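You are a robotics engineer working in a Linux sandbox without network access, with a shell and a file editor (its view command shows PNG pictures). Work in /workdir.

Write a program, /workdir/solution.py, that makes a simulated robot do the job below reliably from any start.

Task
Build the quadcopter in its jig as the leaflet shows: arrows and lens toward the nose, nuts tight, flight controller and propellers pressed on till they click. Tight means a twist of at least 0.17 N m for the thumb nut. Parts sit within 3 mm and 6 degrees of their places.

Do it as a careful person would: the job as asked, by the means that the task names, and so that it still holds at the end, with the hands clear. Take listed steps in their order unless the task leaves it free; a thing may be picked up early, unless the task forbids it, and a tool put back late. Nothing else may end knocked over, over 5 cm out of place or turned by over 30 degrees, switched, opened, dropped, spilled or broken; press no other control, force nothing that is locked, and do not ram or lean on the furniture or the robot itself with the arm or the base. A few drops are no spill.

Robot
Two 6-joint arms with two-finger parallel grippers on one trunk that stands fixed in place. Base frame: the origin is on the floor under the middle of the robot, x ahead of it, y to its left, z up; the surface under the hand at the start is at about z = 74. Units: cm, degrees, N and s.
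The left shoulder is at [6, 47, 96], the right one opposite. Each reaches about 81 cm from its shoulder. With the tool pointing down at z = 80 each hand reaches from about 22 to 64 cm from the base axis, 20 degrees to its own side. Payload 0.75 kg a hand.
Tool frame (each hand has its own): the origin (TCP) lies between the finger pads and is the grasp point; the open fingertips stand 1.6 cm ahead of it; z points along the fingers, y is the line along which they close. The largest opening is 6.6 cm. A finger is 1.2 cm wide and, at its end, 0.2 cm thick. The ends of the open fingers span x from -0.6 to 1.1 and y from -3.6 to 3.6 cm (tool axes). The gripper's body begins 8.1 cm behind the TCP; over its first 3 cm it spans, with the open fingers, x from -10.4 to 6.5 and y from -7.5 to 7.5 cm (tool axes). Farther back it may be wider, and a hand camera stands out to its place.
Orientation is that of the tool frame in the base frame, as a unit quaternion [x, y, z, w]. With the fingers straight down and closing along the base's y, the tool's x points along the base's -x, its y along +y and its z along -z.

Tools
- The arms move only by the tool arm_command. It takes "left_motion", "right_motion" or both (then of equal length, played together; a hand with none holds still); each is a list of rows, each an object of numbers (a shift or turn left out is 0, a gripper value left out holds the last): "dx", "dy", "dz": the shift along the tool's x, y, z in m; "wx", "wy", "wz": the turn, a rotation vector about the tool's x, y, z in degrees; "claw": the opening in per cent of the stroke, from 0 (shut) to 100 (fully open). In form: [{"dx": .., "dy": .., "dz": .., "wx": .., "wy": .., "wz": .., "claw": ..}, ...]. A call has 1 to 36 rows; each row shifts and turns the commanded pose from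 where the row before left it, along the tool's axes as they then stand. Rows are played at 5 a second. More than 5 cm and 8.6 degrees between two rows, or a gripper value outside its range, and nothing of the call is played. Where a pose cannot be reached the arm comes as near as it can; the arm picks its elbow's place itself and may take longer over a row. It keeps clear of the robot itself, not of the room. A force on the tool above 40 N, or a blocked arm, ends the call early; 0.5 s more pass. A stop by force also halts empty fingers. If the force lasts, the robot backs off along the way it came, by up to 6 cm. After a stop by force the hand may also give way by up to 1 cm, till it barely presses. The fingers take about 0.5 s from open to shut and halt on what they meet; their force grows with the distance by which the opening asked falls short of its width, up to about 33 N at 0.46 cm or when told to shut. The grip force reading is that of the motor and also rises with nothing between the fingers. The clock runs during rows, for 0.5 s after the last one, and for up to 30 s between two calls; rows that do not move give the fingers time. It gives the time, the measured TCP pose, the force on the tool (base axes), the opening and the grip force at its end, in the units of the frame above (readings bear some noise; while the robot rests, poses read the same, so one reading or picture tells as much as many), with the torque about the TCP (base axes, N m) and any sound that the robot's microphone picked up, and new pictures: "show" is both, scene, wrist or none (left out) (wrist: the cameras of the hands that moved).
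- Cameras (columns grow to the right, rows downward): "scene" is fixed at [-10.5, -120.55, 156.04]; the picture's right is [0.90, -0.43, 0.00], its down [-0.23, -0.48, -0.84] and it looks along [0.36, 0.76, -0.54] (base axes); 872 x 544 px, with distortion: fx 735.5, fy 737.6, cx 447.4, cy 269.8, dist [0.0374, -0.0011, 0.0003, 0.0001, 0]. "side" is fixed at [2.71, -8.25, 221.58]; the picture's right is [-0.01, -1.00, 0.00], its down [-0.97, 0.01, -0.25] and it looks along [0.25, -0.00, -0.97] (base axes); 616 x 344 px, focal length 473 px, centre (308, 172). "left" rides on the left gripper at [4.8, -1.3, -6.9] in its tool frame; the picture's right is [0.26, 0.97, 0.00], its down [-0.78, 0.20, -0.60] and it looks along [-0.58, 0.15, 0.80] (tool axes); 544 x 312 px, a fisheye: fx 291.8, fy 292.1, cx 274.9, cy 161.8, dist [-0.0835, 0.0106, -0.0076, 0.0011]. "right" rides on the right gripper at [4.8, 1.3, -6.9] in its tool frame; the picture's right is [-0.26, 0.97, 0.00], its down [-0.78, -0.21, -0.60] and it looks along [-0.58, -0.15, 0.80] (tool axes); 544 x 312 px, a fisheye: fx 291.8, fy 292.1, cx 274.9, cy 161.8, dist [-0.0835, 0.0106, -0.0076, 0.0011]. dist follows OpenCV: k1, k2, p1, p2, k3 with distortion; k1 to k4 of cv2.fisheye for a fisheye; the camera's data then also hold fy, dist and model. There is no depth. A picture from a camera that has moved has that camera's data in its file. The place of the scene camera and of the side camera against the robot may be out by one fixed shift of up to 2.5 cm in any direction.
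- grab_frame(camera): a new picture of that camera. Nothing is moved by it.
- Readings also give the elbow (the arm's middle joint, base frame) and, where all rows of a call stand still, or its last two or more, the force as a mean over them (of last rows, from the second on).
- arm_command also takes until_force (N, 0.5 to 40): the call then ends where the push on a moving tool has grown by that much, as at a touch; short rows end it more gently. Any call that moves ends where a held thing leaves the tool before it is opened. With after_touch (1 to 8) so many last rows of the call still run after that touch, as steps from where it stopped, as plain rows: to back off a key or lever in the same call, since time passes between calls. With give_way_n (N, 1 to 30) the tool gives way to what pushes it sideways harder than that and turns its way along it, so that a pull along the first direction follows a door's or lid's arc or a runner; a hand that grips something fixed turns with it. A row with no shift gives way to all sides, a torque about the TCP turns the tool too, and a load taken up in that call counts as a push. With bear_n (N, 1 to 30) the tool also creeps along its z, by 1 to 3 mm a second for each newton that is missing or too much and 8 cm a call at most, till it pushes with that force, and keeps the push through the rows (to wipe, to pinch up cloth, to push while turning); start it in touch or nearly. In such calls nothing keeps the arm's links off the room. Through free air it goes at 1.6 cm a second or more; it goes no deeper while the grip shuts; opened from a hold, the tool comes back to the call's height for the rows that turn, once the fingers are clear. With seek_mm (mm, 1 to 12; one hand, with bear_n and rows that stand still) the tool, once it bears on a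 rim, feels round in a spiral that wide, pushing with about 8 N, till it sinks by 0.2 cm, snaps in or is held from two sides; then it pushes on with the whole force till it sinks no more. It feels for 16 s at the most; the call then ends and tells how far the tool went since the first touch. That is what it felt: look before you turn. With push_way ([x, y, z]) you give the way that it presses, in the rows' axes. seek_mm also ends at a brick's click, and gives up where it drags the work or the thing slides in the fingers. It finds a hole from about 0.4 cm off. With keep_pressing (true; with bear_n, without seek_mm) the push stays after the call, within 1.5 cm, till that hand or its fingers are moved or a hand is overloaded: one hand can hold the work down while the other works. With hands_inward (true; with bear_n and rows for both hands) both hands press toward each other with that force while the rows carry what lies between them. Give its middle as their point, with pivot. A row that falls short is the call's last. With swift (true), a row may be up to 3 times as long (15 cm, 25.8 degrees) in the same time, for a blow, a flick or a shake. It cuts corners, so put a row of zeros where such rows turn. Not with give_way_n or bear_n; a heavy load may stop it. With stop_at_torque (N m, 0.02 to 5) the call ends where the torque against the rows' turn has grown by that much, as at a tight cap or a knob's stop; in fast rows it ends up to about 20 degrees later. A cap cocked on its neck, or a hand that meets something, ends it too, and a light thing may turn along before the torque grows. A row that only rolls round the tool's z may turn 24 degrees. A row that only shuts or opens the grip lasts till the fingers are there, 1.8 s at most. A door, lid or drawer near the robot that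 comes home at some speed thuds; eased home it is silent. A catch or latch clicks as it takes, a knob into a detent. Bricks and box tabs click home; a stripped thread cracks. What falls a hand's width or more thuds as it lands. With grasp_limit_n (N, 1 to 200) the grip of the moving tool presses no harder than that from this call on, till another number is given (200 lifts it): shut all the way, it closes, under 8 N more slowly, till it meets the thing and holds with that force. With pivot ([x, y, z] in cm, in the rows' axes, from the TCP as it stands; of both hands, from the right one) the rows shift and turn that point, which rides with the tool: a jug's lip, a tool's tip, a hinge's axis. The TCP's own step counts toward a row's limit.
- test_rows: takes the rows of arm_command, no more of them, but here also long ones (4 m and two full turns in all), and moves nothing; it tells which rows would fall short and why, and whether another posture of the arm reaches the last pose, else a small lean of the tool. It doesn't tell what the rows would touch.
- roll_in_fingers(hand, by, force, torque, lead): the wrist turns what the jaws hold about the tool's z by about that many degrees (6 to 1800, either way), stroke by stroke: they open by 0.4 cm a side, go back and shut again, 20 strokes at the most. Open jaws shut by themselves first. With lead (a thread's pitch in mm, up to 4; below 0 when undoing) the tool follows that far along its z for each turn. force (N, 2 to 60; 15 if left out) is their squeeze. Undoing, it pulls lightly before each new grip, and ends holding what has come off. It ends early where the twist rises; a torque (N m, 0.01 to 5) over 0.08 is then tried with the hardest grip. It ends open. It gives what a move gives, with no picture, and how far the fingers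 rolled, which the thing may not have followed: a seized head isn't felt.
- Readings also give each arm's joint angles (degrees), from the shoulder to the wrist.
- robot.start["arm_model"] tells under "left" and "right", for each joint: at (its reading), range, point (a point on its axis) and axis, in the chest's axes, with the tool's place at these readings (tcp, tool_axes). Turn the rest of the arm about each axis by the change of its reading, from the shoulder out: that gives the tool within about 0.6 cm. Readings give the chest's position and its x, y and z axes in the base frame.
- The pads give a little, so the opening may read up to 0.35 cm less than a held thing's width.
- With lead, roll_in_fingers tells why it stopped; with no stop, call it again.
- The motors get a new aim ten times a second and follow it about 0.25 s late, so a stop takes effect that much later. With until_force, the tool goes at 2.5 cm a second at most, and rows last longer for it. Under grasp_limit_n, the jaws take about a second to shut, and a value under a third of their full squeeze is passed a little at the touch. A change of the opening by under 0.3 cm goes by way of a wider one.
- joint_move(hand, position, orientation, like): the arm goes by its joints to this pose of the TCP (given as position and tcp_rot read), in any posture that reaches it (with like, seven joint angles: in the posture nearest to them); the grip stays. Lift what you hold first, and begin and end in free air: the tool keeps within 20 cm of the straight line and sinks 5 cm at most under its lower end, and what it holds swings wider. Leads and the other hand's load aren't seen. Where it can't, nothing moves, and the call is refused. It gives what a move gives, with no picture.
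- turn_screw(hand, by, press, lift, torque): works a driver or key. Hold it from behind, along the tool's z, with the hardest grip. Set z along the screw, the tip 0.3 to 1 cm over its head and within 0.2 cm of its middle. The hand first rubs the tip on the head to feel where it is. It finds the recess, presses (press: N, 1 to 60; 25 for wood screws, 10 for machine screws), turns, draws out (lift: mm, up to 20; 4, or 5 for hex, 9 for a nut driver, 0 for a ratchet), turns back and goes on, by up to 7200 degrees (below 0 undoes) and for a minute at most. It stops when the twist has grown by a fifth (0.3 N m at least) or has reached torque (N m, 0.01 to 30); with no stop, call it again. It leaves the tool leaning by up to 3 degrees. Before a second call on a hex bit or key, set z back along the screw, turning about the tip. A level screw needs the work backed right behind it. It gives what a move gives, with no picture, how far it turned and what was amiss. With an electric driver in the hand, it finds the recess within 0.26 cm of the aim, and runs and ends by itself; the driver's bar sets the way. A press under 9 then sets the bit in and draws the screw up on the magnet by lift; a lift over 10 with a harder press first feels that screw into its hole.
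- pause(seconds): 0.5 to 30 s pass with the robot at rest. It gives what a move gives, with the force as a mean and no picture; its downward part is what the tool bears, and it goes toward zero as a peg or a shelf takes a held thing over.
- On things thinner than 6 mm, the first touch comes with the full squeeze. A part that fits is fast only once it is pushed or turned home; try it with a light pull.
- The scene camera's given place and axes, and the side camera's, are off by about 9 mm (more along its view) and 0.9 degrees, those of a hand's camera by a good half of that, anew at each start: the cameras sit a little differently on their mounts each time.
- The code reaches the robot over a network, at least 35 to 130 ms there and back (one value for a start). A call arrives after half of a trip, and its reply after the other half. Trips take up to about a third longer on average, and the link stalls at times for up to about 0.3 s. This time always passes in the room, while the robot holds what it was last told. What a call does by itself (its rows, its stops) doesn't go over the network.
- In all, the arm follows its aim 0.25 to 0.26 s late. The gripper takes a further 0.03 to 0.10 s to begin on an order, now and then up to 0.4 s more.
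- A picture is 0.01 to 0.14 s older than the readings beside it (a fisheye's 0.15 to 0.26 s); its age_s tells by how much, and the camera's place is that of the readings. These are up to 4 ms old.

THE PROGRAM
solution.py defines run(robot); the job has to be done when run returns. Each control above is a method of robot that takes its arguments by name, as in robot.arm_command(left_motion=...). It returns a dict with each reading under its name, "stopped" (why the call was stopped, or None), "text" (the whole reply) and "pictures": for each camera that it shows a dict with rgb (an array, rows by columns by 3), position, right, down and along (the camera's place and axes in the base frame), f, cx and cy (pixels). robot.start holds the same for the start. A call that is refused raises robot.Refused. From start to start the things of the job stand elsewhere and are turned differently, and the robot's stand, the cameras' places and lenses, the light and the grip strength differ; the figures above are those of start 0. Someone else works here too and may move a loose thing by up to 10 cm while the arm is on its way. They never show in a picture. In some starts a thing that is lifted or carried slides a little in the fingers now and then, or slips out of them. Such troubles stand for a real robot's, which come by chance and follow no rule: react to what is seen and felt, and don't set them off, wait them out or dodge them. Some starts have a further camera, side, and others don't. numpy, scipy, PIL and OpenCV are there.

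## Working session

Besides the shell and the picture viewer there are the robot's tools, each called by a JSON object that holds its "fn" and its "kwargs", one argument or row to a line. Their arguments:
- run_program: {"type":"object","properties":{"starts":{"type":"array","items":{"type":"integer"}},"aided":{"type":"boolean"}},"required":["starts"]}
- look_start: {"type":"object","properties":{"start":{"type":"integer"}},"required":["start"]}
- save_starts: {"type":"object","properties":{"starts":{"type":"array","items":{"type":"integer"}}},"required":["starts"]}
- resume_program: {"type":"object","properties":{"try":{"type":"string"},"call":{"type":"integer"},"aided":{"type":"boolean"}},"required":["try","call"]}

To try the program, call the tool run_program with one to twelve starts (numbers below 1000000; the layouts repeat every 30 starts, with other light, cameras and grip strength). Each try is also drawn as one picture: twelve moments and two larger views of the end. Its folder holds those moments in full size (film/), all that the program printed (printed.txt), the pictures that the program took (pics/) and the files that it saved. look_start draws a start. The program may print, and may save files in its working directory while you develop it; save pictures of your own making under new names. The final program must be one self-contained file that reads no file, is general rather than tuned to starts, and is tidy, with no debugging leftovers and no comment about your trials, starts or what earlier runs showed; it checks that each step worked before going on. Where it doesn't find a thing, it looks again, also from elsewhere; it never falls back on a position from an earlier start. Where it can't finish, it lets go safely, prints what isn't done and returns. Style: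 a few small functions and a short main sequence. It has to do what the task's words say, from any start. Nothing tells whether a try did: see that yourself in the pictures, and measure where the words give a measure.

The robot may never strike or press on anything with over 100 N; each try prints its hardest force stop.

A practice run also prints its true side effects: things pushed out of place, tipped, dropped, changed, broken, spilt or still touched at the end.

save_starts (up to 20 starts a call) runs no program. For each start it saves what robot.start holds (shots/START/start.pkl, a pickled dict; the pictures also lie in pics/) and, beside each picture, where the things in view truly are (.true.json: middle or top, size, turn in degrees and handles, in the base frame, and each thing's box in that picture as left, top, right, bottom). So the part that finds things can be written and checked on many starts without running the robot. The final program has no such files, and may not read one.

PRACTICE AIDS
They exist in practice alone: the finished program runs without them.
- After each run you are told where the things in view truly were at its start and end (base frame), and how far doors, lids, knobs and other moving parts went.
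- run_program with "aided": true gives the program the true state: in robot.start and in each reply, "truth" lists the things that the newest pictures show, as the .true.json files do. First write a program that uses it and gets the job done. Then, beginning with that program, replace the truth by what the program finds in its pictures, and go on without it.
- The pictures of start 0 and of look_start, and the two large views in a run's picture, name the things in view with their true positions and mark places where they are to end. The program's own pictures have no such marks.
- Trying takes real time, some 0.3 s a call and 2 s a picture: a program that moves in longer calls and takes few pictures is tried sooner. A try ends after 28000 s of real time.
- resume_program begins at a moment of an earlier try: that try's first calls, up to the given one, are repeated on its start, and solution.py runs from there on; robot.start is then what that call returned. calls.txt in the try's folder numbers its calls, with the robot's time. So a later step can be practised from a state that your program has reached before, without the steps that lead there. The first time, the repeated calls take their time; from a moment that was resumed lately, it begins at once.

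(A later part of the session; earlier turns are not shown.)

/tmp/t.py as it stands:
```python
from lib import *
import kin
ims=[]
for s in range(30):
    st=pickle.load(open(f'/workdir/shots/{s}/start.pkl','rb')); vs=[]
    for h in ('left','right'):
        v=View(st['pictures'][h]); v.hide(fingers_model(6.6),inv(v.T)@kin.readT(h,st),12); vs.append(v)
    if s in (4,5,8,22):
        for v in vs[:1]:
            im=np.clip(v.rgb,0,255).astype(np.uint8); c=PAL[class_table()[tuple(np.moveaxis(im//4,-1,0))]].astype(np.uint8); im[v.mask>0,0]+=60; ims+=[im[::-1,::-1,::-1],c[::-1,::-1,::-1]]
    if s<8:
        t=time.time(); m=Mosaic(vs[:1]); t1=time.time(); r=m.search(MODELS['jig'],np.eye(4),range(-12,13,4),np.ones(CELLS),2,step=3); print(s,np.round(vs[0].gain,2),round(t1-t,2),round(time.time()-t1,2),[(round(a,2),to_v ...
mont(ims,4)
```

```bash
cd /workdir; cat dev/kin.py dev/lib.py dev/build.py dev/mont.py dev/cam.py dev/v5.py
```

```text
import numpy as np, pickle
from scipy.spatial.transform import Rotation as Rot
def rot(axis,deg):
    c,s=np.cos(np.radians(deg)),np.sin(np.radians(deg)); i='xyz'.index(axis); j,k=(i+1)%3,(i+2)%3
    M=np.eye(3); M[j,j]=M[k,k]=c; M[k,j]=s; M[j,k]=-s; return M
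def pose(p=(0,0,0),R=None):
    T=np.eye(4); T[:3,3]=p
    if R is not None: T[:3,:3]=R
    return T
inv=np.linalg.inv
SH={'left':np.array([6,47,96.]),'right':np.array([6,-47,96.])}
SG={'left':np.array([-1,1,1,-1,1,-1.]),'right':np.ones(6)}
LO=np.array([-175,-104,2,-175,-105,-175.]); HI=np.array([175,70,178,175,126,175.])
def fk(h,q):
    R=rot('z',q[0])@rot('y',q[1]); p=SH[h]+R@[6,0,30]
    R=R@rot('y',q[2]-90); p=p+R@[30,0,0]
    R=R@rot('x',q[3])@rot('y',q[4]); p=p+R@[20,0,0]
    return pose(p,R@rot('x',q[5])@rot('y',90))
def ik(h,T):
    w=T[:3,3]-20*T[:3,2]-SH[h]; r=np.hypot(w[0],w[1]); d=np.linalg.norm(w); a=np.hypot(6,30); b=30
    if d>=a+b: return None
    q1=np.degrees(np.arctan2(w[1],w[0])); off=np.degrees(np.arctan2(6,30))
    bend=np.degrees(np.arccos((d*d-a*a-b*b)/(2*a*b)))
    q2=np.degrees(np.arctan2(r,w[2])-np.arccos((a*a+d*d-b*b)/(2*a*d)))-off; q3=bend+off
    M=(rot('z',q1)@rot('y',q2+q3-90)).T@T[:3,:3]@rot('y',-90)
    q5=np.degrees(np.arccos(np.clip(M[0,0],-1,1))); q4=np.degrees(np.arctan2(M[1,0],-M[2,0])); q6=np.degrees(np.arctan2(M[0,1],M[0,2]))
    return np.array([q1,q2,q3,q4,q5,q6])
def readq(h,o): return np.delete(np.array(o[h+'_joint angles']),2)*SG[h]
def readT(h,o): return pose(o[h+'_position'],Rot.from_quat(o[h+'_tcp_rot']).as_matrix())
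def aim(h,p,tilt=0,roll=0):
    az=np.degrees(np.arctan2(p[1]-SH[h][1],p[0]-SH[h][0]))
    return pose(p,rot('z',az)@rot('y',180-tilt)@rot('z',roll))
def rowsof(T0,Ts):
    out=[]
    for T in Ts:
        D=inv(T0)@T; w=Rot.from_matrix(D[:3,:3]).as_rotvec(degrees=True); d=D[:3,3]/100; T0=T
        out.append(dict(zip(('dx','dy','dz','wx','wy','wz'),map(float,[*d,*w]))))
    return out
class Arm:
    def __init__(s,robot,h):
        s.r=robot;s.h=h;s.q=ik(h,readT(h,robot.start));s.log=[]
    def goq(s,q,hold=0,**k):
        n=int(max(np.abs(q-s.q).max()/4,1)+0.999)
        while True:
            Ts=[fk(s.h,s.q+(q-s.q)*(i+1)/n) for i in range(n)]; rows=rowsof(fk(s.h,s.q),Ts)
            if all(np.linalg.norm([r['dx'],r['dy'],r['dz']])<.048 and np.linalg.norm([r['wx'],r['wy'],r['wz']])<8.4 for r in rows): break
            n+=1
        rows+=[{'dx':0.}]*hold
        if 'claw' in k: rows[0]['claw']=k.pop('claw')
        for i in range(0,len(rows),36): o=s.r.arm_command(**{s.h+'_motion':rows[i:i+36]},**k)
        s.q=q.copy(); s.log.append(('go',q.copy(),{a:b for a,b in o.items() if a not in('pictures','text')})); return o
    def go(s,T,**k):
        q=ik(s.h,T)
        if q is None or (q<LO).any() or (q>HI).any(): print('unreach',T[:3,3],q); return None
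        return s.goq(q,**k)
    def pic(s,tag=''):
        g=s.r.grab_frame(camera=s.h); s.log.append(('pic',tag,g['pictures'][s.h],g.get('truth')))
if __name__=='__main__':
    for s in range(5):
        st=pickle.load(open(f'/workdir/shots/{s}/start.pkl','rb'))
        for h in SH:
            m=st['arm_model'][h]; q=np.delete(m['at'],2)*SG[h]; T=fk(h,q)
            print(np.round(T[:3,3]-np.array(m['tcp'])-[0,0,96],2),np.abs(T[:3,:3].T-m['tool_axes']).max().round(4),(ik(h,readT(h,st))-q).round(2))
import sys,pickle,glob,time; sys.path.insert(0,'/workdir/dev')
for _f in sorted(glob.glob('/workdir/src/*.py')): exec(compile(open(_f).read(),_f,'exec'))
from mont import mont
np.set_printoptions(suppress=True,linewidth=200,precision=3)
def finger_mask(rgbs):
    m=np.max([r.max(2) for r in rgbs],0)<95
    m=cv2.morphologyEx(m.astype(np.uint8),cv2.MORPH_CLOSE,np.ones((7,7)))
    return cv2.dilate(m,np.ones((9,9)))>0
def draw(view,outlines,sc=2,crop=None,size=None):
    im=cv2.resize(np.clip(view.rgb,0,255).astype(np.uint8)[...,::-1],None,fx=sc,fy=sc,interpolation=cv2.INTER_CUBIC)
    for o in outlines:
        if not len(o.points): continue
        off,q=o.matches(2)
        for p,d,w in zip(o.pixels,off,q):
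            cv2.circle(im,tuple(np.rint(((p+.5)*sc-.5)*16).astype(int).tolist()),14,(0,255,0) if w>.2 and abs(d)<1 else (255,0,255),-1,cv2.LINE_AA,4)
    if crop is not None:
        c=np.clip(np.array(crop[:2]),crop[2],np.array([544,312])-crop[2]); x,y=((c-crop[2])*sc).astype(int); w=int(2*crop[2]*sc); im=im[y:y+w,x:x+w]
    return im[::-1,::-1].copy()
def dimfit(build,p0,views,Ts,fixed=(),iters=5,sig=0.3,spread=(1,1,1,5,5,5),reach=(4,3,2,2,2,2,2,2),others=None):
    p=dict(p0); names=[k for k in p if k not in fixed]; Ts=list(Ts); T0=list(Ts)
    for it in range(iters):
        m=build(p); n=len(names); H=np.zeros((n+6*len(views),)*2); b=np.zeros(len(H)); dE=[]
        for k in names:
            m2=build({**p,k:p[k]+1e-3}); dE.append((np.concatenate([s2.points[s.edges] for s,s2 in zip(m.solids,m2.solids)])-m.ends))
        rs=[]
        for i,(v,T) in enumerate(zip(views,Ts)):
            o=Outline(v,[(m,T)],others[i] if others else (),2.0)
            if len(o.points)<8: H[n+6*i:n+6*i+6,n+6*i:n+6*i+6]+=np.eye(6); continue
            off,q=o.matches(reach[it]); w=q/(1+(off/(.35*reach[it]))**2)**2*.5
            J=np.zeros((len(off),len(H))); J[:,n+6*i:n+6*i+6]=o.jacobian(T)
            for j,d in enumerate(dE):
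                dd=(d[o.edge,0]*(1-o.share[:,None])+d[o.edge,1]*o.share[:,None])@T[:3,:3].T
                J[:,j]=((v.pixels(o.points+dd)-o.pixels)*o.normals).sum(1)/1e-3
            H+=(J.T*w)@J; b+=(J.T*w)@off; rs.append(np.sqrt((w*off**2).sum()/w.sum()))
            P=np.array(spread,float)**-2; ii=np.arange(n+6*i,n+6*i+6); H[ii,ii]+=P; b[ii]-=P*to_vector(inv(T0[i])@T)
        for j,k in enumerate(names): H[j,j]+=sig**-2; b[j]-=(p[k]-p0[k])/sig**2
        d=np.linalg.solve(H,b)
        for j,k in enumerate(names): p[k]+=d[j]
        Ts=[T@from_vector(d[n+6*i:n+6*i+6]) for i,T in enumerate(Ts)]
    sd=np.sqrt(np.diag(inv(H)))
    print('rms',np.mean(rs).round(3),', '.join(f'{k}={p[k]:.3f}±{sd[j]:.3f}' for j,k in enumerate(names)))
    return p,Ts

PAL=np.array([(135,180,158),(40,40,40),(235,235,235),(200,0,0),(255,130,0),(220,200,0),(0,60,255),(0,90,30)])
def mosaic_image(m,k=1): return (m.shares[k]@PAL).astype(np.uint8)[::-1,::-1,::-1].copy()
import sys,glob
def source(extra=()):
    return ''.join(open(f).read() for f in sorted(glob.glob('/workdir/src/*.py')))+''.join('\n'+open(f).read() for f in extra)
if __name__=='__main__': open('/workdir/solution.py','w').write(source(sys.argv[1:]).rstrip()+'\n')
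import cv2,numpy as np,glob,sys
def mont(ims,n=3,out='/tmp/a.png',labels=None):
    ims=[i.copy() for i in ims]
    if labels:
        for i,l in zip(ims,labels): cv2.putText(i,str(l),(4,16),0,0.55,(0,255,255),1,cv2.LINE_AA)
    while len(ims)%n: ims.append(ims[0]*0)
    cv2.imwrite(out,np.vstack([np.hstack(ims[i:i+n]) for i in range(0,len(ims),n)]))
if __name__=='__main__':
    d=sys.argv[1]; a=int(sys.argv[2]); b=int(sys.argv[3]); n=int(sys.argv[4]) if len(sys.argv)>4 else 3; sc=float(sys.argv[5]) if len(sys.argv)>5 else 1
    fs=[f for f in sorted(glob.glob(d+'/pics/*.png'),key=lambda f:int(f.split('/')[-1].split('_')[0])) if 'left' in f or 'right' in f]
    fs=[f for f in fs if a<=int(f.split('/')[-1].split('_')[0])<=b]
    mont([cv2.resize(cv2.rotate(cv2.imread(f),cv2.ROTATE_180),None,fx=sc,fy=sc,interpolation=cv2.INTER_CUBIC) for f in fs],n,labels=[f.split('/')[-1][:-4] for f in fs])
import numpy as np, cv2, json, pickle, glob
def load(f):
    c=json.load(open(f[:-4]+'.json')); c['rgb']=cv2.imread(f)[...,::-1].copy()
    for k in ('position','right','down','along'): c[k]=np.array(c[k],float)
    return c
def Rc(c):
    M=np.array([c['right'],c['down'],c['along']]).T
    u,_,v=np.linalg.svd(M); return u@v
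def proj_c(c,X):
    x,y,z=X[...,0],X[...,1],X[...,2]
    if c.get('model')=='fisheye':
        r=np.hypot(x,y)+1e-12; t=np.arctan2(r,z); k=c['dist']; t2=t*t
        s=t*(1+t2*(k[0]+t2*(k[1]+t2*(k[2]+t2*k[3]))))/r; u,v=x*s,y*s
    else:
        u,v=x/z,y/z
        if 'dist' in c:
            k1,k2,p1,p2,k3=c['dist']; r2=u*u+v*v; g=1+r2*(k1+r2*(k2+r2*k3))
            u,v=u*g+2*p1*u*v+p2*(r2+2*u*u),v*g+p1*(r2+2*v*v)+2*p2*u*v
    return np.stack([u*c['f']+c['cx'],v*c.get('fy',c['f'])+c['cy']],-1)
def proj(c,P): return proj_c(c,(np.asarray(P,float)-c['position'])@Rc(c))
def ortho(c,x0,x1,y0,y1,res,z=74):
    X,Y=np.meshgrid(np.arange(x1,x0,-res),np.arange(y1,y0,-res),indexing='ij')
    uv=proj(c,np.stack([X,Y,X*0+z],-1)).astype(np.float32)
    return cv2.remap(c['rgb'],uv[...,0],uv[...,1],cv2.INTER_CUBIC)
def truth(s):
    seen={}
    for f in glob.glob(f'/workdir/shots/{s}/pics/*.true.json'):
        for t in json.load(open(f))['things']: seen[(t['name'],tuple(t['centre']))]=t
    return list(seen.values())
import sys; sys.path.insert(0,'/workdir/dev')
import pickle,cv2,numpy as np; from mont import mont
lg=pickle.load(open('/workdir/runs/005_start0/log.pkl','rb'))
P=[]
for h in ('right','left'):
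    for e in lg[h]:
        if e[0]=='go': last=e
        else: P.append((e[1],e[2],h,last[1],last[2]))
```

```bash
cd /workdir; sed -i '1i import sys; sys.path.insert(0,"/workdir/dev")' /tmp/t.py; python3 /tmp/t.py; cat solution.py | head -80
```

```text
0 [0.84 0.91 0.9 ] 0.58 0.02 [(0.45, array([45.2, -6.8,  0. ])), (0.34, array([42.9, -6.8, -4. ]))]
1 [0.96 1.02 1.  ] 0.17 0.02 [(0.65, array([53.1, 11.2, -4. ])), (0.52, array([52.3, 11.8,  4. ]))]
2 [1.   1.08 1.11] 0.14 0.03 [(0.71, array([52.3, 12.4,  4. ])), (0.55, array([51. , 11.8,  8. ]))]
3 [0.92 0.95 0.94] 0.15 0.02 [(0.53, array([47.6,  2.2,  0. ])), (0.43, array([46.3,  3.4,  4. ]))]
4 [1.02 1.02 1.01] 0.15 0.02 [(0.48, array([48.1,  6.4,  4. ])), (0.4, array([46.3,  5.8,  4. ]))]
5 [0.98 0.98 0.92] 0.17 0.03 [(0.7, array([45.2,  6.4,  0. ])), (0.56, array([44.7,  7.1, -8. ]))]
6 [1.05 1.1  1.12] 0.18 0.03 [(0.53, array([47.1, -0.8, -4. ])), (0.41, array([44.7, -0.7, -8. ]))]
7 [1.02 1.04 1.04] 0.18 0.02 [(0.71, array([41.6,  6.4,  0. ])), (0.61, array([40.8,  6.4,  8. ]))]
import numpy as np, pickle
from scipy.spatial.transform import Rotation as Rot
def rot(axis,deg):
    c,s=np.cos(np.radians(deg)),np.sin(np.radians(deg)); i='xyz'.index(axis); j,k=(i+1)%3,(i+2)%3
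    M=np.eye(3); M[j,j]=M[k,k]=c; M[k,j]=s; M[j,k]=-s; return M
def pose(p=(0,0,0),R=None):
    T=np.eye(4); T[:3,3]=p
    if R is not None: T[:3,:3]=R
    return T
inv=np.linalg.inv
SH={'left':np.array([6,47,96.]),'right':np.array([6,-47,96.])}
SG={'left':np.array([-1,1,1,-1,1,-1.]),'right':np.ones(6)}
LO=np.array([-175,-104,2,-175,-105,-175.]); HI=np.array([175,70,178,175,126,175.])
def fk(h,q):
    R=rot('z',q[0])@rot('y',q[1]); p=SH[h]+R@[6,0,30]
    R=R@rot('y',q[2]-90); p=p+R@[30,0,0]
    R=R@rot('x',q[3])@rot('y',q[4]); p=p+R@[20,0,0]
    return pose(p,R@rot('x',q[5])@rot('y',90))
def ik(h,T):
    w=T[:3,3]-20*T[:3,2]-SH[h]; r=np.hypot(w[0],w[1]); d=np.linalg.norm(w); a=np.hypot(6,30); b=30
    if d>=a+b: return None
    q1=np.degrees(np.arctan2(w[1],w[0])); off=np.degrees(np.arctan2(6,30))
    bend=np.degrees(np.arccos((d*d-a*a-b*b)/(2*a*b)))
    q2=np.degrees(np.arctan2(r,w[2])-np.arccos((a*a+d*d-b*b)/(2*a*d)))-off; q3=bend+off
    M=(rot('z',q1)@rot('y',q2+q3-90)).T@T[:3,:3]@rot('y',-90)
    q5=np.degrees(np.arccos(np.clip(M[0,0],-1,1))); q4=np.degrees(np.arctan2(M[1,0],-M[2,0])); q6=np.degrees(np.arctan2(M[0,1],M[0,2]))
    return np.array([q1,q2,q3,q4,q5,q6])
def readq(h,o): return np.delete(np.array(o[h+'_joint angles']),2)*SG[h]
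def readT(h,o): return pose(o[h+'_position'],Rot.from_quat(o[h+'_tcp_rot']).as_matrix())
def aim(h,p,tilt=0,roll=0):
    az=np.degrees(np.arctan2(p[1]-SH[h][1],p[0]-SH[h][0]))
    return pose(p,rot('z',az)@rot('y',180-tilt)@rot('z',roll))
def rowsof(T0,Ts):
    out=[]
    for T in Ts:
        D=inv(T0)@T; w=Rot.from_matrix(D[:3,:3]).as_rotvec(degrees=True); d=D[:3,3]/100; T0=T
        out.append(dict(zip(('dx','dy','dz','wx','wy','wz'),map(float,[*d,*w]))))
    return out
class Arm:
    def __init__(s,robot,h):
        s.r=robot;s.h=h;s.q=ik(h,readT(h,robot.start));s.log=[]
    def goq(s,q,hold=0,**k):
        n=int(max(np.abs(q-s.q).max()/4,1)+0.999)
        while True:
            Ts=[fk(s.h,s.q+(q-s.q)*(i+1)/n) for i in range(n)]; rows=rowsof(fk(s.h,s.q),Ts)
            if all(np.linalg.norm([r['dx'],r['dy'],r['dz']])<.048 and np.linalg.norm([r['wx'],r['wy'],r['wz']])<8.4 for r in rows): break
            n+=1
        rows+=[{'dx':0.}]*hold
        if 'claw' in k: rows[0]['claw']=k.pop('claw')
        for i in range(0,len(rows),36): o=s.r.arm_command(**{s.h+'_motion':rows[i:i+36]},**k)
        s.q=q.copy(); s.log.append(('go',q.copy(),{a:b for a,b in o.items() if a not in('pictures','text')})); return o
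    def go(s,T,**k):
        q=ik(s.h,T)
        if q is None or (q<LO).any() or (q>HI).any(): print('unreach',T[:3,3],q); return None
        return s.goq(q,**k)
    def pic(s,tag=''):
        g=s.r.grab_frame(camera=s.h); s.log.append(('pic',tag,g['pictures'][s.h],g.get('truth')))
def run(robot):
    np.set_printoptions(suppress=True,linewidth=200)
    h='right'; A=Arm(robot,h)
    def jm(T):
        o=robot.joint_move(hand=h,position=list(T[:3,3]),orientation=list(Rot.from_matrix(T[:3,:3]).as_quat())); A.q=ik(h,T); show('jm',o)
    def show(tag,o):
        print(tag,o['t'],(A.q-readq(h,o)).round(1),(np.array(o[h+'_position'])-fk(h,A.q)[:3,3]).round(2),o[h+'_contact_force'],o['stopped'] or '')
    T=aim(h,[45,-14,90],5); jm(T); q0=A.q.copy()
    for i in range(2): show('hold',A.goq(q0,hold=10))
    for j in (0,1,2):
        for d in (3,0,-3,0,3,0,-3,0):
            q=q0.copy(); q[j]+=d; show(f'j{j} {d}',A.goq(q))
        jm(T)
    for d in (3,0,-3,0,3,0,-3,0):
        q=q0.copy(); q[3:]+=d; show(f'wrist {d}',A.goq(q))
    def dither(tag):
        qs=[]
        for a in (1.2,-1,.85,-.7,.6,-.5,.4,-.3,.2,-.1): qs+=[A.q+a*np.array([.7,1,1,.7,.7,.7])]*2
        qs+=[A.q]
        show('dither '+tag,robot.arm_command(right_motion=rowsof(fk(h,A.q),[fk(h,q) for q in qs])))
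    jm(T); dither('0'); dither('0')
    T2=aim(h,[30,-45,90],5)
    for i in range(3):
```

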